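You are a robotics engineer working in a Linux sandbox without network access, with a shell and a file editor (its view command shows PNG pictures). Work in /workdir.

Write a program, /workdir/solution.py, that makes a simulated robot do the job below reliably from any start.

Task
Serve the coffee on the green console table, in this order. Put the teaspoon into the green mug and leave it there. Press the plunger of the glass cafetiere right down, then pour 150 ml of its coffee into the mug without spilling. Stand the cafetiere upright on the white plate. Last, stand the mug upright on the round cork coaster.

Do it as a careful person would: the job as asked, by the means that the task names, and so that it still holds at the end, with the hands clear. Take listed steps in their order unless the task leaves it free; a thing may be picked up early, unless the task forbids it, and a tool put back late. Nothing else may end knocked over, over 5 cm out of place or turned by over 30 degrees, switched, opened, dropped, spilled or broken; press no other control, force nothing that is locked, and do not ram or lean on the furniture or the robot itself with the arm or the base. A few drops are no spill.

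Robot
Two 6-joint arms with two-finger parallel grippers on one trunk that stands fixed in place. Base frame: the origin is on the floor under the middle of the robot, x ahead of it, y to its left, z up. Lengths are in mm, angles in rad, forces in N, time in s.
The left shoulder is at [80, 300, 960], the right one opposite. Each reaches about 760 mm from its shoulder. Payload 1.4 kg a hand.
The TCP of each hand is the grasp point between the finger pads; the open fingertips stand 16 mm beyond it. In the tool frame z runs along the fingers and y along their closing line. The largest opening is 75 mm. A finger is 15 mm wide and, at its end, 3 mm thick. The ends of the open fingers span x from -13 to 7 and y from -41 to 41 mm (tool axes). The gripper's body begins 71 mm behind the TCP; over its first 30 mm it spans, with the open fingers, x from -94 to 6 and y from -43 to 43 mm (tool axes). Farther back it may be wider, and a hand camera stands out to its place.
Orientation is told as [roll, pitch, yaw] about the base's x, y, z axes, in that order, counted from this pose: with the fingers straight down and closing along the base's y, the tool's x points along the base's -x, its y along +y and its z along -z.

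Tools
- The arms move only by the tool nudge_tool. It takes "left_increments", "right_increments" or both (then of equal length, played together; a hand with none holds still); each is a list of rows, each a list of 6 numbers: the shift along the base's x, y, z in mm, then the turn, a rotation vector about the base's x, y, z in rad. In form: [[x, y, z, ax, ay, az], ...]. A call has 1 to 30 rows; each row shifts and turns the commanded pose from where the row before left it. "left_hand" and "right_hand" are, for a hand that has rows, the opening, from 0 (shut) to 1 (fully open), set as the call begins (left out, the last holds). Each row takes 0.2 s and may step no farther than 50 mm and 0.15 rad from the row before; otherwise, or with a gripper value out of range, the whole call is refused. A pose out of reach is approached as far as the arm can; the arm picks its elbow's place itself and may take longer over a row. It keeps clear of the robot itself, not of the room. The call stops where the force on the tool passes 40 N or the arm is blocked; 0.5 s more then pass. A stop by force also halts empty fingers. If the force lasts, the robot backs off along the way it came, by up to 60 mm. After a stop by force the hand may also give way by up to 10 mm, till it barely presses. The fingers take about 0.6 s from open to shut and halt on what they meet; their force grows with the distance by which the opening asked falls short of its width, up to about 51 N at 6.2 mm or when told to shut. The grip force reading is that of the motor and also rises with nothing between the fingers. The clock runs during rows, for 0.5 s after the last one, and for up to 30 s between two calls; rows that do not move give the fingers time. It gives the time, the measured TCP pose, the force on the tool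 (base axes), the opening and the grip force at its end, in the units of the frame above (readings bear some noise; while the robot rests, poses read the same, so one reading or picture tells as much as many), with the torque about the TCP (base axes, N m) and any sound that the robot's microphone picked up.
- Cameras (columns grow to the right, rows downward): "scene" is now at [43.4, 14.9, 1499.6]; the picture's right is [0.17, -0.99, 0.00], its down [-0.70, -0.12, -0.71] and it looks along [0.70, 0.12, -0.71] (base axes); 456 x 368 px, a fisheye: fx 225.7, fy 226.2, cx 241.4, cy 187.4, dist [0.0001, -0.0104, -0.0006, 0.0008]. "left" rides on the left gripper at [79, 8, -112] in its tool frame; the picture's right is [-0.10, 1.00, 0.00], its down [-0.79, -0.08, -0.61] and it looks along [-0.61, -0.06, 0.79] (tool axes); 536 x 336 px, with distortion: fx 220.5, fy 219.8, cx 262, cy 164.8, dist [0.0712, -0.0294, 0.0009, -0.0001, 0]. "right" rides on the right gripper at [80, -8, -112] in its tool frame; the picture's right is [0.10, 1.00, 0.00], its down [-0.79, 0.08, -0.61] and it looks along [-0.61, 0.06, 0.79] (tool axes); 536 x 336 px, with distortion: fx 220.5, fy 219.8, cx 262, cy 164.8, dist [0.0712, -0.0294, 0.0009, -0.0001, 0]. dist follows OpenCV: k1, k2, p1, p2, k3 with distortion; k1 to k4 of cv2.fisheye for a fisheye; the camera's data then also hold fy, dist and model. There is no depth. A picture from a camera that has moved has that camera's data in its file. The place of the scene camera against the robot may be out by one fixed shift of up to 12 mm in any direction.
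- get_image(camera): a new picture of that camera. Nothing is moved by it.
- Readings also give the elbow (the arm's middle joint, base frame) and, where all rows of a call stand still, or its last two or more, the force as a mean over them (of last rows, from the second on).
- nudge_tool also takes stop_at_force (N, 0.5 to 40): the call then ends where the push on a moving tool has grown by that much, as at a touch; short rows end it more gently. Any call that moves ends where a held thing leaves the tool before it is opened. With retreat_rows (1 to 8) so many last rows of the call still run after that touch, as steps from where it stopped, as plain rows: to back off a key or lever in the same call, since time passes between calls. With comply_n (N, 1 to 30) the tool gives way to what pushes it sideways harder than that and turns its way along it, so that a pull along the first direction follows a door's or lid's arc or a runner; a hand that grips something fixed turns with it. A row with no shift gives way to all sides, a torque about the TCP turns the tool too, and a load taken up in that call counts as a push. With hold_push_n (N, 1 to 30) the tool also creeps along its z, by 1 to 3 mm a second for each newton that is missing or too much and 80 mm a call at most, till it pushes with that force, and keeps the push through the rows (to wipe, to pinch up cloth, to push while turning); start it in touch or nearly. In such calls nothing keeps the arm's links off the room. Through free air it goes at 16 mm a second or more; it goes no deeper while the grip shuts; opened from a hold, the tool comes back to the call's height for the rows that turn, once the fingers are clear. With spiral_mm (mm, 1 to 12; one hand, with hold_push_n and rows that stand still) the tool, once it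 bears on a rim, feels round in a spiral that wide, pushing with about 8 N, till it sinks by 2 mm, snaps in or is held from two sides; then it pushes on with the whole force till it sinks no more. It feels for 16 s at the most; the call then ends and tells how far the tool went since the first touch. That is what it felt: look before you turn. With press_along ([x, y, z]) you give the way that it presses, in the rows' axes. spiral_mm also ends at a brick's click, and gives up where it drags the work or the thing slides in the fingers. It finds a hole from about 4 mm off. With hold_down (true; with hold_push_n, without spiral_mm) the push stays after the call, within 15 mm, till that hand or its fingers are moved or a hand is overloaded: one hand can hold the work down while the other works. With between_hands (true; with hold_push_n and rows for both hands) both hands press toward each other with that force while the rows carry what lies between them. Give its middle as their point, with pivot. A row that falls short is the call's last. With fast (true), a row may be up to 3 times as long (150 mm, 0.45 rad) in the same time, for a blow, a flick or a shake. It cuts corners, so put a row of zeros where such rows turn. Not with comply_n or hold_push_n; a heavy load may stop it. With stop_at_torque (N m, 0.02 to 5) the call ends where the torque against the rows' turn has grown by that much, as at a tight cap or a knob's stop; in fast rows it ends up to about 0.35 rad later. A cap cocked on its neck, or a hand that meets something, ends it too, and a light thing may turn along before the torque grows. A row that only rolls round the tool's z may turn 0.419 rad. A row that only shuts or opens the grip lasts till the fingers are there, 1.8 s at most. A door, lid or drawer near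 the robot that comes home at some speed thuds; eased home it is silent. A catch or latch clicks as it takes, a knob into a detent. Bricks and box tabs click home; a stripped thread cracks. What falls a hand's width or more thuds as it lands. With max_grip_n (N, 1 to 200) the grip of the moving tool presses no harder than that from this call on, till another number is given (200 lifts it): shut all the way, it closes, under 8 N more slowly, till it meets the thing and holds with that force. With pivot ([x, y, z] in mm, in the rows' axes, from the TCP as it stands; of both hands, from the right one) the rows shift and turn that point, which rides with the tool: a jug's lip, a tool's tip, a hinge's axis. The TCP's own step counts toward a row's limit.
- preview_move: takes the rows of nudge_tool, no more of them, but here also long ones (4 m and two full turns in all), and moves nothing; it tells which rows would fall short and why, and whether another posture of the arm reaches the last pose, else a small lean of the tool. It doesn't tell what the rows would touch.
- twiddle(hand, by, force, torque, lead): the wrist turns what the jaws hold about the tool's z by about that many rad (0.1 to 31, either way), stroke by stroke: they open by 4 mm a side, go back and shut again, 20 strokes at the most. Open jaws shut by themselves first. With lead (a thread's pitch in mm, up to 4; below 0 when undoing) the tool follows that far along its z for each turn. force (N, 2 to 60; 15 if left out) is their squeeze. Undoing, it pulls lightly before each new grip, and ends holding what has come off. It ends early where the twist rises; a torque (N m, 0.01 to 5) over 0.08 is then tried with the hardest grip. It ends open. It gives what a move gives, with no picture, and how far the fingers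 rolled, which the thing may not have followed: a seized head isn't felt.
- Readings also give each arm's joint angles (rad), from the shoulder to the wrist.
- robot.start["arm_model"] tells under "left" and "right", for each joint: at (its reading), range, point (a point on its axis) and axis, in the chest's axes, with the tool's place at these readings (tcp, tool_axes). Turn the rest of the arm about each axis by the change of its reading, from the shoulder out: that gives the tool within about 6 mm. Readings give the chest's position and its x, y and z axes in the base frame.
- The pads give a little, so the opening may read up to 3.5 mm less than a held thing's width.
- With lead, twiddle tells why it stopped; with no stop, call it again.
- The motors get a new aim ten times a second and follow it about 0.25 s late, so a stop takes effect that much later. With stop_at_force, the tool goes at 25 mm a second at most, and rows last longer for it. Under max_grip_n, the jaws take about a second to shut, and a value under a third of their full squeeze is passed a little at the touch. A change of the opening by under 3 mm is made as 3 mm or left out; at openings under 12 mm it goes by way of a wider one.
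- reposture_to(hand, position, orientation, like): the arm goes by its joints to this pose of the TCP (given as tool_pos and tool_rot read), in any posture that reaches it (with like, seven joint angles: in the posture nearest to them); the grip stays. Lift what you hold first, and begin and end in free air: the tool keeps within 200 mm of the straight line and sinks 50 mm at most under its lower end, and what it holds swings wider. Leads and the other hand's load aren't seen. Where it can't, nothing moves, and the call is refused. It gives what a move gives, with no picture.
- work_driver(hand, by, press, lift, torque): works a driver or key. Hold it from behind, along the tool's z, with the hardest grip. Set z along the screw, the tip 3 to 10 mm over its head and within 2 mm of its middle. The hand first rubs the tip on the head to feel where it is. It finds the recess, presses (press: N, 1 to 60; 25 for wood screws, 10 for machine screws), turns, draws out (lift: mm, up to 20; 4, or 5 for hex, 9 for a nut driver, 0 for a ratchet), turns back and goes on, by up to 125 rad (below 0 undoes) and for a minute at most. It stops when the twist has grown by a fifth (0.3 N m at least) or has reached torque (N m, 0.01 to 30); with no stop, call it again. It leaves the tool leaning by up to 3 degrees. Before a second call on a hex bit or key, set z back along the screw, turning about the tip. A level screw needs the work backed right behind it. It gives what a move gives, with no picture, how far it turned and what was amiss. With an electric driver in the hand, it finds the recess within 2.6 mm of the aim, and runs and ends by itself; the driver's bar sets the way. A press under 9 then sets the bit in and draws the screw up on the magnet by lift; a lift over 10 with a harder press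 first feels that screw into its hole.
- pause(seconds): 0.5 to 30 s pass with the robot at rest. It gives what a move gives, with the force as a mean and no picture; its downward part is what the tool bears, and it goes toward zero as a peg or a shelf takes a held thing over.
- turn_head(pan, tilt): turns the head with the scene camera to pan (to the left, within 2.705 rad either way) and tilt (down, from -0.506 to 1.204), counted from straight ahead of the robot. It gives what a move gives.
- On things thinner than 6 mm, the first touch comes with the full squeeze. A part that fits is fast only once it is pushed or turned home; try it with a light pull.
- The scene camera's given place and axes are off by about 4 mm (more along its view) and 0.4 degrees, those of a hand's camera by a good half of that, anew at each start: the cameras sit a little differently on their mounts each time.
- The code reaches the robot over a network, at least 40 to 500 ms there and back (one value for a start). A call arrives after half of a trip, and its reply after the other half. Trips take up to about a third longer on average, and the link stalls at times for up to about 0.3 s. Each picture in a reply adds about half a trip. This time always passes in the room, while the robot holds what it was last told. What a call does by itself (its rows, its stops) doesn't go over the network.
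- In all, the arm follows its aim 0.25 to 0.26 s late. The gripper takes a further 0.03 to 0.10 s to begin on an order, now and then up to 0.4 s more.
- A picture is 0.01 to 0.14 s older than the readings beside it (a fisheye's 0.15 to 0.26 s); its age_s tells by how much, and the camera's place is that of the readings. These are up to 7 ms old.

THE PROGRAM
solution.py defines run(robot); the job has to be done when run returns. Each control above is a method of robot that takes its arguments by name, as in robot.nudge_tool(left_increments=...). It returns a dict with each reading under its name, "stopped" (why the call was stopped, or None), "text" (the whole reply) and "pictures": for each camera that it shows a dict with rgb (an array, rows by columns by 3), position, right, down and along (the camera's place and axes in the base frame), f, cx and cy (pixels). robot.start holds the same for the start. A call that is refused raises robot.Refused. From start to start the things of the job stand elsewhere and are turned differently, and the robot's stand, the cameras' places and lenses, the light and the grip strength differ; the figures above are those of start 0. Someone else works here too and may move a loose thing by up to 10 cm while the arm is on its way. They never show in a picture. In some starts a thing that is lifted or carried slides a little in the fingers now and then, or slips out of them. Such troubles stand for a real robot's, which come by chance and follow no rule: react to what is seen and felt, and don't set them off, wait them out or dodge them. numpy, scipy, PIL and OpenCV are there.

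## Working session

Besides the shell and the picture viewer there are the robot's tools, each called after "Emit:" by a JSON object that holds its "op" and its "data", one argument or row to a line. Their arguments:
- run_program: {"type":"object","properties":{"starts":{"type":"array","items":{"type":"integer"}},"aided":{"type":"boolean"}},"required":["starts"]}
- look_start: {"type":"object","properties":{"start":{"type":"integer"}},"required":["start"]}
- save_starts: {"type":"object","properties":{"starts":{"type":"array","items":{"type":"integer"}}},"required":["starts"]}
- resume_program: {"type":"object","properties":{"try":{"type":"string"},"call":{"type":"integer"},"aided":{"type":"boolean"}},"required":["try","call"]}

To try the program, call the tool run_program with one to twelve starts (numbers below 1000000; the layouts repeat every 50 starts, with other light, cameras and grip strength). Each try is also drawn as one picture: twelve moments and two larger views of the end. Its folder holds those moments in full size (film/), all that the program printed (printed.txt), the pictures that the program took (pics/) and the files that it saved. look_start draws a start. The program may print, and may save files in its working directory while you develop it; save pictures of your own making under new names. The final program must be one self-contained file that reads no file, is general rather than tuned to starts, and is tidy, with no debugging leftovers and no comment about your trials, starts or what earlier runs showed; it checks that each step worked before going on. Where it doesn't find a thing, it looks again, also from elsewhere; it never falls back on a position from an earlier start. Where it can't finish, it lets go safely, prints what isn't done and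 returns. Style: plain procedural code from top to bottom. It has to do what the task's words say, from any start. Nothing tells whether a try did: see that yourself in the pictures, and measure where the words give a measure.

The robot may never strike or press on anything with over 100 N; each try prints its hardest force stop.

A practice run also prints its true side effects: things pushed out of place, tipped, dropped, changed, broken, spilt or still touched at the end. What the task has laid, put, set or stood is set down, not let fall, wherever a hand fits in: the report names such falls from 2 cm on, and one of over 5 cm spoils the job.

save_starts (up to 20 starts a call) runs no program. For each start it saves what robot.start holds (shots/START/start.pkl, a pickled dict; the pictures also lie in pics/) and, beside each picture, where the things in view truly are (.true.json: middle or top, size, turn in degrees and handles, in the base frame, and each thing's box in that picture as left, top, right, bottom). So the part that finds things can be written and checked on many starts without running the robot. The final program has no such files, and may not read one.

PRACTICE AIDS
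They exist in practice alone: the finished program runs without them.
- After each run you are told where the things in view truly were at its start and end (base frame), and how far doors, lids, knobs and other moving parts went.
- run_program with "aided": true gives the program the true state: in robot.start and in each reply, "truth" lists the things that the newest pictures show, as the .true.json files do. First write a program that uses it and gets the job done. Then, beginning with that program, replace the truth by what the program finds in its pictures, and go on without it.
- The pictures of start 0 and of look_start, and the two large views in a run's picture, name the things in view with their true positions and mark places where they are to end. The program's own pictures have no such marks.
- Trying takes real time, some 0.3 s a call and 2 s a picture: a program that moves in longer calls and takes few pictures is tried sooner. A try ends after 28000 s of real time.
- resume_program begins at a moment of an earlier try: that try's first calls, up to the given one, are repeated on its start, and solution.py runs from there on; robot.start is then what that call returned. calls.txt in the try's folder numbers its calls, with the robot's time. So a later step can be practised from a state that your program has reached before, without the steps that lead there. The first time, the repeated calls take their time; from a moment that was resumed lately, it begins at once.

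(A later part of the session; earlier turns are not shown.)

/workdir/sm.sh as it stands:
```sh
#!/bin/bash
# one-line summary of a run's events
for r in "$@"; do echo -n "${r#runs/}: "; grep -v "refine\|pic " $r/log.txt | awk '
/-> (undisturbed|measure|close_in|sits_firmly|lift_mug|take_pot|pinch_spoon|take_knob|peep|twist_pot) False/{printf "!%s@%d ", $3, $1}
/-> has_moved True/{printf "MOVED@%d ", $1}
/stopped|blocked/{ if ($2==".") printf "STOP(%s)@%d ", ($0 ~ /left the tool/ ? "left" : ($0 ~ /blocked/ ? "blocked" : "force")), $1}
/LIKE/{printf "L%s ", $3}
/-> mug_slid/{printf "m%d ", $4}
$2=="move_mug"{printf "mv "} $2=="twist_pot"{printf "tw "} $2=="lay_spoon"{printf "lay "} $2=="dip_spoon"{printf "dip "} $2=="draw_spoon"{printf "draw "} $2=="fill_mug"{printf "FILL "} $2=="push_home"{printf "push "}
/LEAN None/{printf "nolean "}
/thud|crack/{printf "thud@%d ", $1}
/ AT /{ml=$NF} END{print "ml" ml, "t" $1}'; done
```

Emit:
{"op": "run_program", "data": {
  "starts": [175,176,177,179,180,181,182,183,184,185]
}}

```text
start 175: the program ran to its end; ended at 408 s after 250 calls; force stops 0; side effects: none; picture: runs/062_start175/film.png
truly, at the start (base frame, mm): teaspoon middle [485.0, -8.0, 919.0], turned 61.0 degrees; green mug middle [662.0, 74.0, 962.0], turned 3.0 degrees; cafetiere plunger middle [633.0, -43.0, 1115.0], slid to 0.2 (shut 0.0, open 118.0); cafetiere middle [640.0, -70.0, 996.0], turned -76.0 degrees; side plate middle [565.0, -312.0, 922.0], turned 1.0 degrees; coaster middle [602.0, 264.0, 915.0], turned -161.0 degrees; middle console drawer middle [597.0, -190.0, 808.0], slid to 0.0 (shut 0.0, open 270.0); left console drawer middle [597.0, 126.0, 808.0], slid to 0.0 (shut 0.0, open 270.0); right console drawer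 middle [597.0, -507.0, 808.0], slid to 0.0 (shut 0.0, open 270.0)
truly, at the end (base frame, mm): teaspoon middle [614.0, 259.0, 982.0], turned -153.0 degrees; green mug middle [624.0, 261.0, 968.0], turned 1.0 degrees; cafetiere plunger middle [560.0, -310.0, 1004.0], slid to 118.0 (shut 0.0, open 118.0); cafetiere middle [577.0, -332.0, 1002.0], turned -52.0 degrees; side plate middle [565.0, -312.0, 922.0], turned 1.0 degrees; coaster middle [602.0, 264.0, 915.0], turned -161.0 degrees; cafetiere lid middle [560.0, -310.0, 1100.0], turned -53.0 degrees; right console drawer middle [597.0, -507.0, 808.0], slid to 0.0 (shut 0.0, open 270.0)
truly, parts that move: cafetiere plunger slides from 0 (shut) to 118 (open) mm: 0.2 at the start, 0.2 to 118 on the way, 118 at the end; middle console drawer slides from 0 (shut) to 270 (open) mm: 0 at the start, 0 to 0 on the way, 0 at the end; left console drawer slides from 0 (shut) to 270 (open) mm: 0 at the start, 0 to 0 on the way, 0 at the end; right console drawer slides from 0 (shut) to 270 (open) mm: 0 at the start, 0 to 0 on the way, 0 at the end; blender dial turns from 0 (shut) to 90 (open) degrees: 0 at the start, 0 to 0 on the way, 0 at the end

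start 176: the program ran to its end; ended at 483 s after 279 calls; force stops 0; side effects: none; picture: runs/062_start176/film.png
truly, at the start (base frame, mm): teaspoon middle [431.0, 72.0, 919.0], turned -77.0 degrees; green mug middle [568.0, 173.0, 962.0], turned 50.0 degrees; cafetiere plunger middle [546.0, -4.0, 1115.0], slid to 0.2 (shut 0.0, open 118.0); cafetiere middle [570.0, -18.0, 996.0], turned -30.0 degrees; side plate middle [501.0, -345.0, 922.0], turned 94.0 degrees; coaster middle [547.0, 360.0, 915.0], turned -22.0 degrees; left console drawer middle [547.0, 176.0, 808.0], slid to 0.0 (shut 0.0, open 270.0); right console drawer middle [547.0, -457.0, 808.0], slid to 0.0 (shut 0.0, open 270.0); middle console drawer middle [547.0, -140.0, 808.0], slid to 0.0 (shut 0.0, open 270.0); colander middle [590.0, 195.0, 604.0], turned -145.0 degrees; mixing bowl middle [590.0, 195.0, 578.0], turned -180.0 degrees; cafetiere lid middle [546.0, -4.0, 1094.0], turned -30.0 degrees; blender dial middle [641.0, -568.0, 986.0], turned to 0.0 degrees (shut 0.0, open 90.0)
truly, at the end (base frame, mm): teaspoon middle [566.0, 363.0, 986.0], turned -155.0 degrees; green mug middle [561.0, 373.0, 968.0], turned 47.0 degrees; cafetiere plunger middle [502.0, -341.0, 1004.0], slid to 118.0 (shut 0.0, open 118.0); cafetiere middle [519.0, -363.0, 1002.0], turned -51.0 degrees; side plate middle [501.0, -345.0, 922.0], turned 94.0 degrees; coaster middle [547.0, 360.0, 915.0], turned -22.0 degrees; cafetiere lid middle [502.0, -341.0, 1100.0], turned -51.0 degrees; right console drawer middle [547.0, -457.0, 808.0], slid to 0.0 (shut 0.0, open 270.0); blender dial middle [641.0, -568.0, 986.0], turned to 0.0 degrees (shut 0.0, open 90.0); grey cookbook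 middle [730.0, -440.0, 1054.0], turned -180.0 degrees; black cookbook middle [732.0, -400.0, 1058.0], turned -180.0 degrees; red cookbook middle [734.0, -360.0, 1051.0], turned -180.0 degrees; left console drawer middle [547.0, 176.0, 808.0], slid to 0.0 (shut 0.0, open 270.0); white cookbook middle [737.0, -326.0, 1041.0], turned -180.0 degrees; cream cookbook middle [738.0, -299.0, 1039.0], turned -180.0 degrees
truly, parts that move: cafetiere plunger slides from 0 (shut) to 118 (open) mm: 0.2 at the start, 0.2 to 118 on the way, 118 at the end; left console drawer slides from 0 (shut) to 270 (open) mm: 0 at the start, 0 to 0 on the way, 0 at the end; right console drawer slides from 0 (shut) to 270 (open) mm: 0 at the start, 0 to 0 on the way, 0 at the end; middle console drawer slides from 0 (shut) to 270 (open) mm: 0 at the start, 0 to 0 on the way, 0 at the end; blender dial turns from 0 (shut) to 90 (open) degrees: 0 at the start, 0 to 0 on the way, 0 at the end; blender rotor turns from 0 (shut) to 360 (open) degrees: -0 at the start, -0 to -0 on the way, -0 at the end

start 177: the program ran to its end; ended at 353 s after 277 calls; force stops 0; side effects: none; picture: runs/062_start177/film.png
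truly, at the start (base frame, mm): teaspoon middle [380.0, 216.0, 919.0], turned -109.0 degrees; green mug middle [522.0, 137.0, 962.0], turned -48.0 degrees; cafetiere plunger middle [470.0, 0.0, 1115.0], slid to 0.2 (shut 0.0, open 118.0); cafetiere middle [470.0, -28.0, 996.0], turned -90.0 degrees; side plate middle [442.0, -253.0, 922.0], turned -92.0 degrees; coaster middle [521.0, 341.0, 915.0], turned -173.0 degrees; left console drawer middle [497.0, 226.0, 808.0], slid to 0.0 (shut 0.0, open 270.0); cafetiere lid middle [470.0, 0.0, 1094.0], turned -90.0 degrees; right console drawer middle [497.0, -407.0, 808.0], slid to 0.0 (shut 0.0, open 270.0); blender dial middle [591.0, -518.0, 986.0], turned to 0.0 degrees (shut 0.0, open 90.0)
truly, at the end (base frame, mm): teaspoon middle [528.0, 346.0, 982.0], turned -113.0 degrees; green mug middle [543.0, 343.0, 968.0], turned 11.0 degrees; cafetiere plunger middle [436.0, -254.0, 1004.0], slid to 118.0 (shut 0.0, open 118.0); cafetiere middle [459.0, -269.0, 1002.0], turned -35.0 degrees; side plate middle [442.0, -253.0, 922.0], turned -92.0 degrees; coaster middle [521.0, 341.0, 915.0], turned -173.0 degrees; cafetiere lid middle [436.0, -254.0, 1100.0], turned -35.0 degrees; blender dial middle [591.0, -518.0, 986.0], turned to 0.0 degrees (shut 0.0, open 90.0); right console drawer middle [497.0, -407.0, 808.0], slid to 0.0 (shut 0.0, open 270.0); grey cookbook middle [680.0, -390.0, 1054.0], turned -180.0 degrees; black cookbook middle [682.0, -350.0, 1058.0], turned -180.0 degrees; left console drawer middle [497.0, 226.0, 808.0], slid to 0.0 (shut 0.0, open 270.0); red cookbook middle [684.0, -310.0, 1051.0], turned -180.0 degrees; blender jug middle [660.0, -524.0, 1195.0], turned -168.0 degrees; blender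 rotor middle [688.0, -518.0, 1099.0], turned to -0.0 degrees (shut 0.0, open 360.0); white cookbook middle [687.0, -276.0, 1041.0], turned -180.0 degrees
truly, parts that move: cafetiere plunger slides from 0 (shut) to 118 (open) mm: 0.2 at the start, 0.2 to 118 on the way, 118 at the end; left console drawer slides from 0 (shut) to 270 (open) mm: 0 at the start, 0 to 0 on the way, 0 at the end; right console drawer slides from 0 (shut) to 270 (open) mm: 0 at the start, 0 to 0 on the way, 0 at the end; blender dial turns from 0 (shut) to 90 (open) degrees: 0 at the start, 0 to 0 on the way, 0 at the end; blender rotor turns from 0 (shut) to 360 (open) degrees: -0 at the start, -0 to -0 on the way, -0 at the end; middle console drawer slides from 0 (shut) to 270 (open) mm: 0 at the start, 0 to 0 on the way, 0 at the end

start 179: the program ran to its end; ended at 515 s after 303 calls; force stops 0; side effects: none; picture: runs/062_start179/film.png
truly, at the start (base frame, mm): teaspoon middle [480.0, 130.0, 919.0], turned -90.0 degrees; green mug middle [584.0, 138.0, 962.0], turned -139.0 degrees; cafetiere plunger middle [570.0, 0.0, 1115.0], slid to 0.2 (shut 0.0, open 118.0); cafetiere middle [570.0, -28.0, 996.0], turned -90.0 degrees; side plate middle [530.0, -221.0, 922.0], turned 3.0 degrees; coaster middle [625.0, 387.0, 915.0], turned -121.0 degrees; left console drawer middle [597.0, 226.0, 808.0], slid to 0.0 (shut 0.0, open 270.0); right console drawer middle [597.0, -407.0, 808.0], slid to 0.0 (shut 0.0, open 270.0); fork middle [648.0, 227.0, 798.0], turned -180.0 degrees; middle console drawer middle [597.0, -90.0, 808.0], slid to 0.0 (shut 0.0, open 270.0); colander middle [640.0, 245.0, 604.0], turned -145.0 degrees
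truly, at the end (base frame, mm): teaspoon middle [631.0, 375.0, 982.0], turned 148.0 degrees; green mug middle [607.0, 384.0, 968.0], turned -180.0 degrees; cafetiere plunger middle [525.0, -216.0, 1004.0], slid to 117.9 (shut 0.0, open 118.0); cafetiere middle [546.0, -234.0, 1002.0], turned -41.0 degrees; side plate middle [531.0, -219.0, 922.0], turned 4.0 degrees; coaster middle [625.0, 387.0, 915.0], turned -121.0 degrees; cafetiere lid middle [525.0, -216.0, 1100.0], turned -41.0 degrees; right console drawer middle [597.0, -407.0, 808.0], slid to 0.0 (shut 0.0, open 270.0); blender dial middle [691.0, -518.0, 986.0], turned to 0.0 degrees (shut 0.0, open 90.0)
truly, parts that move: cafetiere plunger slides from 0 (shut) to 118 (open) mm: 0.2 at the start, 0.2 to 118 on the way, 117.9 at the end; left console drawer slides from 0 (shut) to 270 (open) mm: 0 at the start, 0 to 0 on the way, 0 at the end; right console drawer slides from 0 (shut) to 270 (open) mm: 0 at the start, 0 to 0 on the way, 0 at the end; middle console drawer slides from 0 (shut) to 270 (open) mm: 0 at the start, 0 to 0 on the way, 0 at the end; blender dial turns from 0 (shut) to 90 (open) degrees: 0 at the start, 0 to 0 on the way, 0 at the end

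start 180: the program ran to its end; ended at 481 s after 308 calls; force stops 0; side effects: none; picture: runs/062_start180/film.png
truly, at the start (base frame, mm): teaspoon middle [474.0, 138.0, 919.0], turned 114.0 degrees; green mug middle [629.0, 141.0, 962.0], turned 97.0 degrees; cafetiere plunger middle [477.0, -67.0, 1115.0], slid to 0.2 (shut 0.0, open 118.0); cafetiere middle [504.0, -61.0, 996.0], turned 12.0 degrees; side plate middle [543.0, -263.0, 922.0], turned 74.0 degrees; coaster middle [484.0, 311.0, 915.0], turned -179.0 degrees; left console drawer middle [597.0, 226.0, 808.0], slid to 0.0 (shut 0.0, open 270.0); right console drawer middle [597.0, -407.0, 808.0], slid to 0.0 (shut 0.0, open 270.0); fork middle [648.0, 227.0, 798.0], turned -180.0 degrees; cafetiere lid middle [477.0, -67.0, 1094.0], turned 12.0 degrees; middle console drawer middle [597.0, -90.0, 808.0], slid to 0.0 (shut 0.0, open 270.0); colander middle [640.0, 245.0, 604.0], turned -145.0 degrees
truly, at the end (base frame, mm): teaspoon middle [496.0, 313.0, 985.0], turned -168.0 degrees; green mug middle [478.0, 330.0, 968.0], turned 97.0 degrees; cafetiere plunger middle [540.0, -261.0, 1004.0], slid to 118.0 (shut 0.0, open 118.0); cafetiere middle [564.0, -275.0, 1002.0], turned -31.0 degrees; side plate middle [544.0, -263.0, 922.0], turned 75.0 degrees; coaster middle [484.0, 311.0, 915.0], turned -179.0 degrees; cafetiere lid middle [540.0, -261.0, 1100.0], turned -32.0 degrees; right console drawer middle [597.0, -407.0, 808.0], slid to 0.0 (shut 0.0, open 270.0); blender dial middle [691.0, -518.0, 986.0], turned to 0.0 degrees (shut 0.0, open 90.0)
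truly, parts that move: cafetiere plunger slides from 0 (shut) to 118 (open) mm: 0.2 at the start, 0.2 to 118 on the way, 118 at the end; left console drawer slides from 0 (shut) to 270 (open) mm: 0 at the start, 0 to 0 on the way, 0 at the end; right console drawer slides from 0 (shut) to 270 (open) mm: 0 at the start, 0 to 0 on the way, 0 at the end; middle console drawer slides from 0 (shut) to 270 (open) mm: 0 at the start, 0 to 0 on the way, 0 at the end; blender dial turns from 0 (shut) to 90 (open) degrees: 0 at the start, 0 to 0 on the way, 0 at the end; blender rotor turns from 0 (shut) to 360 (open) degrees: -0 at the start, -0 to -0 on the way, -0 at the end

start 181: the program ran to its end; ended at 479 s after 314 calls; force stops 0; side effects: none; picture: runs/062_start181/film.png
truly, at the start (base frame, mm): teaspoon middle [493.0, 129.0, 919.0], turned -91.0 degrees; green mug middle [609.0, 107.0, 962.0], turned -168.0 degrees; cafetiere plunger middle [532.0, -75.0, 1115.0], slid to 0.2 (shut 0.0, open 118.0); cafetiere middle [504.0, -78.0, 996.0], turned -173.0 degrees; side plate middle [546.0, -275.0, 922.0], turned 7.0 degrees; coaster middle [628.0, 390.0, 915.0], turned -4.0 degrees; left console drawer middle [597.0, 176.0, 808.0], slid to 0.0 (shut 0.0, open 270.0); right console drawer middle [597.0, -457.0, 808.0], slid to 0.0 (shut 0.0, open 270.0); middle console drawer middle [597.0, -140.0, 808.0], slid to 0.0 (shut 0.0, open 270.0); cafetiere lid middle [532.0, -75.0, 1094.0], turned -173.0 degrees
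truly, at the end (base frame, mm): teaspoon middle [639.0, 390.0, 982.0], turned 180.0 degrees; green mug middle [612.0, 388.0, 968.0], turned -173.0 degrees; cafetiere plunger middle [547.0, -281.0, 1004.0], slid to 118.0 (shut 0.0, open 118.0); cafetiere middle [567.0, -300.0, 1002.0], turned -43.0 degrees; side plate middle [547.0, -275.0, 922.0], turned 8.0 degrees; coaster middle [628.0, 390.0, 915.0], turned -4.0 degrees; cafetiere lid middle [547.0, -281.0, 1100.0], turned -42.0 degrees; right console drawer middle [597.0, -457.0, 808.0], slid to 0.0 (shut 0.0, open 270.0); blender dial middle [691.0, -568.0, 986.0], turned to 0.0 degrees (shut 0.0, open 90.0)
truly, parts that move: cafetiere plunger slides from 0 (shut) to 118 (open) mm: 0.2 at the start, 0.2 to 118 on the way, 118 at the end; left console drawer slides from 0 (shut) to 270 (open) mm: 0 at the start, 0 to 0 on the way, 0 at the end; right console drawer slides from 0 (shut) to 270 (open) mm: 0 at the start, 0 to 0 on the way, 0 at the end; middle console drawer slides from 0 (shut) to 270 (open) mm: 0 at the start, 0 to 0 on the way, 0 at the end; blender dial turns from 0 (shut) to 90 (open) degrees: 0 at the start, 0 to 0 on the way, 0 at the end; blender rotor turns from 0 (shut) to 360 (open) degrees: -0 at the start, -0 to -0 on the way, -0 at the end

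start 182: the program ran to its end; ended at 513 s after 298 calls; force stops 0; side effects: none; picture: runs/062_start182/film.png
truly, at the start (base frame, mm): teaspoon middle [459.0, 6.0, 919.0], turned -95.0 degrees; green mug middle [625.0, 56.0, 962.0], turned -64.0 degrees; cafetiere plunger middle [587.0, -137.0, 1115.0], slid to 0.2 (shut 0.0, open 118.0); cafetiere middle [588.0, -109.0, 996.0], turned 89.0 degrees; side plate middle [551.0, -359.0, 922.0], turned -177.0 degrees; coaster middle [622.0, 245.0, 915.0], turned -39.0 degrees; middle console drawer middle [597.0, -190.0, 808.0], slid to 0.0 (shut 0.0, open 270.0); left console drawer middle [597.0, 126.0, 808.0], slid to 0.0 (shut 0.0, open 270.0); right console drawer middle [597.0, -507.0, 808.0], slid to 0.0 (shut 0.0, open 270.0); cafetiere lid middle [587.0, -137.0, 1094.0], turned 89.0 degrees
truly, at the end (base frame, mm): teaspoon middle [621.0, 250.0, 982.0], turned -72.0 degrees; green mug middle [643.0, 242.0, 968.0], turned 1.0 degrees; cafetiere plunger middle [551.0, -356.0, 1004.0], slid to 118.0 (shut 0.0, open 118.0); cafetiere middle [568.0, -378.0, 1002.0], turned -51.0 degrees; side plate middle [551.0, -359.0, 922.0], turned -177.0 degrees; coaster middle [622.0, 245.0, 915.0], turned -39.0 degrees; cafetiere lid middle [551.0, -356.0, 1100.0], turned -50.0 degrees; right console drawer middle [597.0, -507.0, 808.0], slid to 0.0 (shut 0.0, open 270.0)
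truly, parts that move: cafetiere plunger slides from 0 (shut) to 118 (open) mm: 0.2 at the start, 0.2 to 118 on the way, 118 at the end; middle console drawer slides from 0 (shut) to 270 (open) mm: 0 at the start, 0 to 0 on the way, 0 at the end; left console drawer slides from 0 (shut) to 270 (open) mm: 0 at the start, 0 to 0 on the way, 0 at the end; right console drawer slides from 0 (shut) to 270 (open) mm: 0 at the start, 0 to 0 on the way, 0 at the end; blender dial turns from 0 (shut) to 90 (open) degrees: 0 at the start, 0 to 0 on the way, 0 at the end; blender rotor turns from 0 (shut) to 360 (open) degrees: -0 at the start, -0 to -0 on the way, -0 at the end

start 183: the program ran to its end; ended at 427 s after 296 calls; force stops 0; side effects: none; picture: runs/062_start183/film.png
truly, at the start (base frame, mm): teaspoon middle [422.0, 90.0, 919.0], turned -79.0 degrees; green mug middle [549.0, 45.0, 962.0], turned -143.0 degrees; cafetiere plunger middle [565.0, -134.0, 1115.0], slid to 0.2 (shut 0.0, open 118.0); cafetiere middle [548.0, -156.0, 996.0], turned -127.0 degrees; side plate middle [501.0, -371.0, 922.0], turned -169.0 degrees; coaster middle [490.0, 329.0, 915.0], turned -120.0 degrees; middle console drawer middle [547.0, -190.0, 808.0], slid to 0.0 (shut 0.0, open 270.0); left console drawer middle [547.0, 126.0, 808.0], slid to 0.0 (shut 0.0, open 270.0); right console drawer middle [547.0, -507.0, 808.0], slid to 0.0 (shut 0.0, open 270.0); cafetiere lid middle [565.0, -134.0, 1094.0], turned -127.0 degrees; colander middle [590.0, 145.0, 604.0], turned -145.0 degrees; mixing bowl middle [590.0, 145.0, 578.0], turned -180.0 degrees
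truly, at the end (base frame, mm): teaspoon middle [496.0, 321.0, 982.0], turned 150.0 degrees; green mug middle [470.0, 324.0, 968.0], turned -172.0 degrees; cafetiere plunger middle [498.0, -377.0, 1004.0], slid to 118.0 (shut 0.0, open 118.0); cafetiere middle [518.0, -396.0, 1002.0], turned -44.0 degrees; side plate middle [501.0, -371.0, 922.0], turned -169.0 degrees; coaster middle [491.0, 329.0, 915.0], turned -120.0 degrees; cafetiere lid middle [498.0, -377.0, 1100.0], turned -44.0 degrees; right console drawer middle [547.0, -507.0, 808.0], slid to 0.0 (shut 0.0, open 270.0); blender dial middle [641.0, -618.0, 986.0], turned to 0.0 degrees (shut 0.0, open 90.0); black cookbook middle [732.0, -450.0, 1058.0], turned -180.0 degrees; red cookbook middle [734.0, -410.0, 1051.0], turned -180.0 degrees; middle console drawer middle [547.0, -190.0, 808.0], slid to 0.0 (shut 0.0, open 270.0); grey cookbook middle [730.0, -490.0, 1054.0], turned -180.0 degrees; white cookbook middle [737.0, -376.0, 1041.0], turned -180.0 degrees; cream cookbook middle [738.0, -349.0, 1039.0], turned -180.0 degrees
truly, parts that move: cafetiere plunger slides from 0 (shut) to 118 (open) mm: 0.2 at the start, 0.2 to 118 on the way, 118 at the end; middle console drawer slides from 0 (shut) to 270 (open) mm: 0 at the start, 0 to 0 on the way, 0 at the end; left console drawer slides from 0 (shut) to 270 (open) mm: 0 at the start, 0 to 0 on the way, 0 at the end; right console drawer slides from 0 (shut) to 270 (open) mm: 0 at the start, 0 to 0 on the way, 0 at the end; blender dial turns from 0 (shut) to 90 (open) degrees: 0 at the start, 0 to 0 on the way, 0 at the end; blender rotor turns from 0 (shut) to 360 (open) degrees: -0 at the start, -0 to -0 on the way, -0 at the end

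start 184: the program ran to its end; ended at 444 s after 263 calls; force stops 0; side effects: none; picture: runs/062_start184/film.png
truly, at the start (base frame, mm): teaspoon middle [465.0, 106.0, 919.0], turned -97.0 degrees; green mug middle [573.0, 152.0, 962.0], turned -171.0 degrees; cafetiere plunger middle [605.0, -11.0, 1115.0], slid to 0.2 (shut 0.0, open 118.0); cafetiere middle [632.0, -3.0, 996.0], turned 17.0 degrees; side plate middle [542.0, -269.0, 922.0], turned 175.0 degrees; coaster middle [559.0, 365.0, 915.0], turned 78.0 degrees; left console drawer middle [597.0, 226.0, 808.0], slid to 0.0 (shut 0.0, open 270.0); right console drawer middle [597.0, -407.0, 808.0], slid to 0.0 (shut 0.0, open 270.0); fork middle [648.0, 227.0, 798.0], turned -180.0 degrees; middle console drawer middle [597.0, -90.0, 808.0], slid to 0.0 (shut 0.0, open 270.0); colander middle [640.0, 245.0, 604.0], turned -145.0 degrees
truly, at the end (base frame, mm): teaspoon middle [581.0, 361.0, 988.0], turned 169.0 degrees; green mug middle [541.0, 363.0, 968.0], turned -170.0 degrees; cafetiere plunger middle [542.0, -271.0, 1004.0], slid to 118.0 (shut 0.0, open 118.0); cafetiere middle [564.0, -288.0, 1002.0], turned -39.0 degrees; side plate middle [542.0, -269.0, 922.0], turned 175.0 degrees; coaster middle [559.0, 365.0, 915.0], turned 78.0 degrees; cafetiere lid middle [542.0, -271.0, 1100.0], turned -39.0 degrees; right console drawer middle [597.0, -407.0, 808.0], slid to 0.0 (shut 0.0, open 270.0); blender dial middle [691.0, -518.0, 986.0], turned to 0.0 degrees (shut 0.0, open 90.0); left console drawer middle [597.0, 226.0, 808.0], slid to 0.0 (shut 0.0, open 270.0)
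truly, parts that move: cafetiere plunger slides from 0 (shut) to 118 (open) mm: 0.2 at the start, 0.2 to 118 on the way, 118 at the end; left console drawer slides from 0 (shut) to 270 (open) mm: 0 at the start, 0 to 0 on the way, 0 at the end; right console drawer slides from 0 (shut) to 270 (open) mm: 0 at the start, 0 to 0 on the way, 0 at the end; middle console drawer slides from 0 (shut) to 270 (open) mm: 0 at the start, 0 to 0 on the way, 0 at the end; blender dial turns from 0 (shut) to 90 (open) degrees: 0 at the start, 0 to 0 on the way, 0 at the end; blender rotor turns from 0 (shut) to 360 (open) degrees: -0 at the start, -0 to -0 on the way, -0 at the end

start 185: the program ran to its end; ended at 324 s after 237 calls; force stops 0; side effects: none; picture: runs/062_start185/film.png
truly, at the start (base frame, mm): teaspoon middle [450.0, 109.0, 919.0], turned 68.0 degrees; green mug middle [602.0, 139.0, 962.0], turned -78.0 degrees; cafetiere plunger middle [489.0, -64.0, 1115.0], slid to 0.2 (shut 0.0, open 118.0); cafetiere middle [517.0, -67.0, 996.0], turned -7.0 degrees; side plate middle [482.0, -289.0, 922.0], turned 11.0 degrees; coaster middle [439.0, 289.0, 915.0], turned 165.0 degrees; coaster middle [528.0, -457.0, 790.0], turned -180.0 degrees; right console drawer middle [547.0, -457.0, 808.0], slid to 0.0 (shut 0.0, open 270.0); left console drawer middle [547.0, 176.0, 808.0], slid to 0.0 (shut 0.0, open 270.0); middle console drawer middle [547.0, -140.0, 808.0], slid to 0.0 (shut 0.0, open 270.0); blender dial middle [641.0, -568.0, 986.0], turned to 0.0 degrees (shut 0.0, open 90.0); colander middle [590.0, 195.0, 604.0], turned -145.0 degrees; cafetiere lid middle [489.0, -64.0, 1094.0], turned -7.0 degrees; mixing bowl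 middle [590.0, 195.0, 578.0], turned -180.0 degrees
truly, at the end (base frame, mm): teaspoon middle [451.0, 307.0, 986.0], turned -112.0 degrees; green mug middle [458.0, 284.0, 968.0], turned -20.0 degrees; cafetiere plunger middle [480.0, -291.0, 1004.0], slid to 118.0 (shut 0.0, open 118.0); cafetiere middle [501.0, -309.0, 1002.0], turned -40.0 degrees; side plate middle [482.0, -289.0, 922.0], turned 11.0 degrees; coaster middle [439.0, 289.0, 915.0], turned 165.0 degrees; cafetiere lid middle [480.0, -291.0, 1100.0], turned -41.0 degrees; right console drawer middle [547.0, -457.0, 808.0], slid to 0.0 (shut 0.0, open 270.0); blender dial middle [641.0, -568.0, 986.0], turned to 0.0 degrees (shut 0.0, open 90.0); grey cookbook middle [730.0, -440.0, 1054.0], turned -180.0 degrees; black cookbook middle [732.0, -400.0, 1058.0], turned -180.0 degrees; left console drawer middle [547.0, 176.0, 808.0], slid to 0.0 (shut 0.0, open 270.0); red cookbook middle [734.0, -360.0, 1051.0], turned -180.0 degrees
truly, parts that move: cafetiere plunger slides from 0 (shut) to 118 (open) mm: 0.2 at the start, 0.2 to 118 on the way, 118 at the end; right console drawer slides from 0 (shut) to 270 (open) mm: 0 at the start, 0 to 0 on the way, 0 at the end; left console drawer slides from 0 (shut) to 270 (open) mm: 0 at the start, 0 to 0 on the way, 0 at the end; middle console drawer slides from 0 (shut) to 270 (open) mm: 0 at the start, 0 to 0 on the way, 0 at the end; blender dial turns from 0 (shut) to 90 (open) degrees: 0 at the start, 0 to 0 on the way, 0 at the end; blender rotor turns from 0 (shut) to 360 (open) degrees: -0 at the start, -0 to -0 on the way, -0 at the end
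```

```bash
cd /workdir && cat runs/062*/printed.txt; ./sm.sh runs/062* | sed -E 's/ L(0\.[7-9][0-9]|1\.00)//g'; for r in runs/062*; do echo -n "${r#runs/} lag "; grep "\. r " $r/log.txt | grep -E "w[5-9]" | grep -o "lag [0-9]*" | awk '{print $2}' | sort -n | tail -3 | tr '\n' ' '; echo; done
```

```text
062_start175: dip push mv m0 FILL L0.63 L0.31 !sits_firmly@277 m0 m0 ml149 t407.1
062_start176: !undisturbed@37 !close_in@37 !pinch_spoon@37 lay dip push mv m-1 tw FILL L0.45 !sits_firmly@359 L0.65 L0.65 L0.63 m-4 m-4 ml144 t482.0
062_start177: dip STOP(left)@34 nolean nolean dip push mv m0 L0.14 !sits_firmly@180 FILL L0.62 m-2 m-3 ml156 t353.1
062_start179: !undisturbed@34 !close_in@34 !pinch_spoon@34 dip push STOP(blocked)@108 mv m-2 FILL L0.64 L0.40 !sits_firmly@280 L0.28 !sits_firmly@339 L0.33 !sits_firmly@383 L0.69 m0 m-1 ml148 t513.4
062_start180: dip push mv m1 tw FILL L0.68 L0.64 L0.47 !sits_firmly@269 L0.18 !sits_firmly@323 L0.33 !sits_firmly@362 L0.57 m-1 m-1 ml152 t479.8
062_start181: dip push mv m-5 tw FILL L0.47 !sits_firmly@284 L0.27 !sits_firmly@340 L0.54 L0.42 !sits_firmly@379 L0.65 m-3 m1 ml156 t477.7
062_start182: !undisturbed@36 !close_in@36 !pinch_spoon@36 dip push STOP(blocked)@118 mv m-1 tw tw FILL L0.67 L0.33 !sits_firmly@378 m-2 m-1 ml156 t511.3
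062_start183: lay dip STOP(left)@76 nolean nolean dip push STOP(blocked)@158 mv m-4 L0.22 !sits_firmly@242 FILL L0.56 L0.39 m-4 m-1 ml157 t426.3
062_start184: dip push mv m-3 tw tw FILL L0.67 L0.51 L0.61 L0.65 m-3 m-3 ml151 t441.9
062_start185: dip push mv m-1 tw FILL L0.56 m-1 m-1 ml151 t323.2
062_start175 lag 70 72 72 
062_start176 lag 65 73 74 
062_start177 lag 65 70 73 
062_start179 lag 72 81 83 
062_start180 lag 70 80 81 
062_start181 lag 69 70 79 
062_start182 lag 71 74 75 
062_start183 lag 63 64 67 
062_start184 lag 72 72 76 
062_start185 lag 64 64 66 
```

```bash
cd /workdir; ls; wc -l src/p*.py; cat build.sh; ./sm.sh runs/062* | sed -E 's/ L(0\.[7-9][0-9]|1\.00)//g'
```

```text
__pycache__
build.sh
common.py
cs.py
dv.py
e.py
e1.py
e2.py
e3.py
ed.py
elib.py
err1.py
err2.py
fr.py
kin0.py
kp.py
lg.sh
lib0.py
lv.py
mont.py
o1.txt
o2.txt
ov.py
ov2.py
pics
pk.py
pl.sh
resume.txt
rp.py
runs
shots
sim.py
sim1.py
sm.sh
sol_023.py
solution.py
src
src_024
src_029
src_031
src_036
src_038
src_051
src_057
srch.py
start0
t.py
t10.py
t11.py
t12.py
t13.py
t14.py
t15.py
t16.py
t17.py
t18.py
t19.py
t2.py
t20.py
t21.py
t22.py
t23.py
t24.py
t25.py
t26.py
t27.py
t28.py
t29.py
t3.py
t30.py
t31.py
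t32.py
t33.py
t34.py
t35.py
t36.py
t37.py
t38.py
t4.py
t40.py
t41.py
t42.py
t43.py
t44.py
t45.py
t46.py
t47.py
t48.py
t49.py
t5.py
t50.py
t51.py
t52.py
t53.py
t54.py
t55.py
t6.py
t7.py
t8.py
t9.py
tab.py
uw.py
v
vis0.py
vw.py
  180 src/p1.py
  388 src/p2.py
  218 src/p3.py
  501 src/p4.py
  421 src/p5.py
  193 src/p6.py
   48 src/p9.py
 1949 total
#!/bin/bash
# build.sh            -> final ; build.sh exp.py -> dev build with exp.py (defines TRACE, dev_run)
cd /workdir
if [ -z "$1" ]; then cat src/p[1-9].py > solution.py; else cat src/p[1-9].py "$1" src/dev.py > solution.py; fi
python -m py_compile solution.py && wc -l solution.py
062_start175: dip push mv m0 FILL L0.63 L0.31 !sits_firmly@277 m0 m0 ml149 t407.1
062_start176: !undisturbed@37 !close_in@37 !pinch_spoon@37 lay dip push mv m-1 tw FILL L0.45 !sits_firmly@359 L0.65 L0.65 L0.63 m-4 m-4 ml144 t482.0
062_start177: dip STOP(left)@34 nolean nolean dip push mv m0 L0.14 !sits_firmly@180 FILL L0.62 m-2 m-3 ml156 t353.1
062_start179: !undisturbed@34 !close_in@34 !pinch_spoon@34 dip push STOP(blocked)@108 mv m-2 FILL L0.64 L0.40 !sits_firmly@280 L0.28 !sits_firmly@339 L0.33 !sits_firmly@383 L0.69 m0 m-1 ml148 t513.4
062_start180: dip push mv m1 tw FILL L0.68 L0.64 L0.47 !sits_firmly@269 L0.18 !sits_firmly@323 L0.33 !sits_firmly@362 L0.57 m-1 m-1 ml152 t479.8
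062_start181: dip push mv m-5 tw FILL L0.47 !sits_firmly@284 L0.27 !sits_firmly@340 L0.54 L0.42 !sits_firmly@379 L0.65 m-3 m1 ml156 t477.7
062_start182: !undisturbed@36 !close_in@36 !pinch_spoon@36 dip push STOP(blocked)@118 mv m-1 tw tw FILL L0.67 L0.33 !sits_firmly@378 m-2 m-1 ml156 t511.3
062_start183: lay dip STOP(left)@76 nolean nolean dip push STOP(blocked)@158 mv m-4 L0.22 !sits_firmly@242 FILL L0.56 L0.39 m-4 m-1 ml157 t426.3
062_start184: dip push mv m-3 tw tw FILL L0.67 L0.51 L0.61 L0.65 m-3 m-3 ml151 t441.9
062_start185: dip push mv m-1 tw FILL L0.56 m-1 m-1 ml151 t323.2
```

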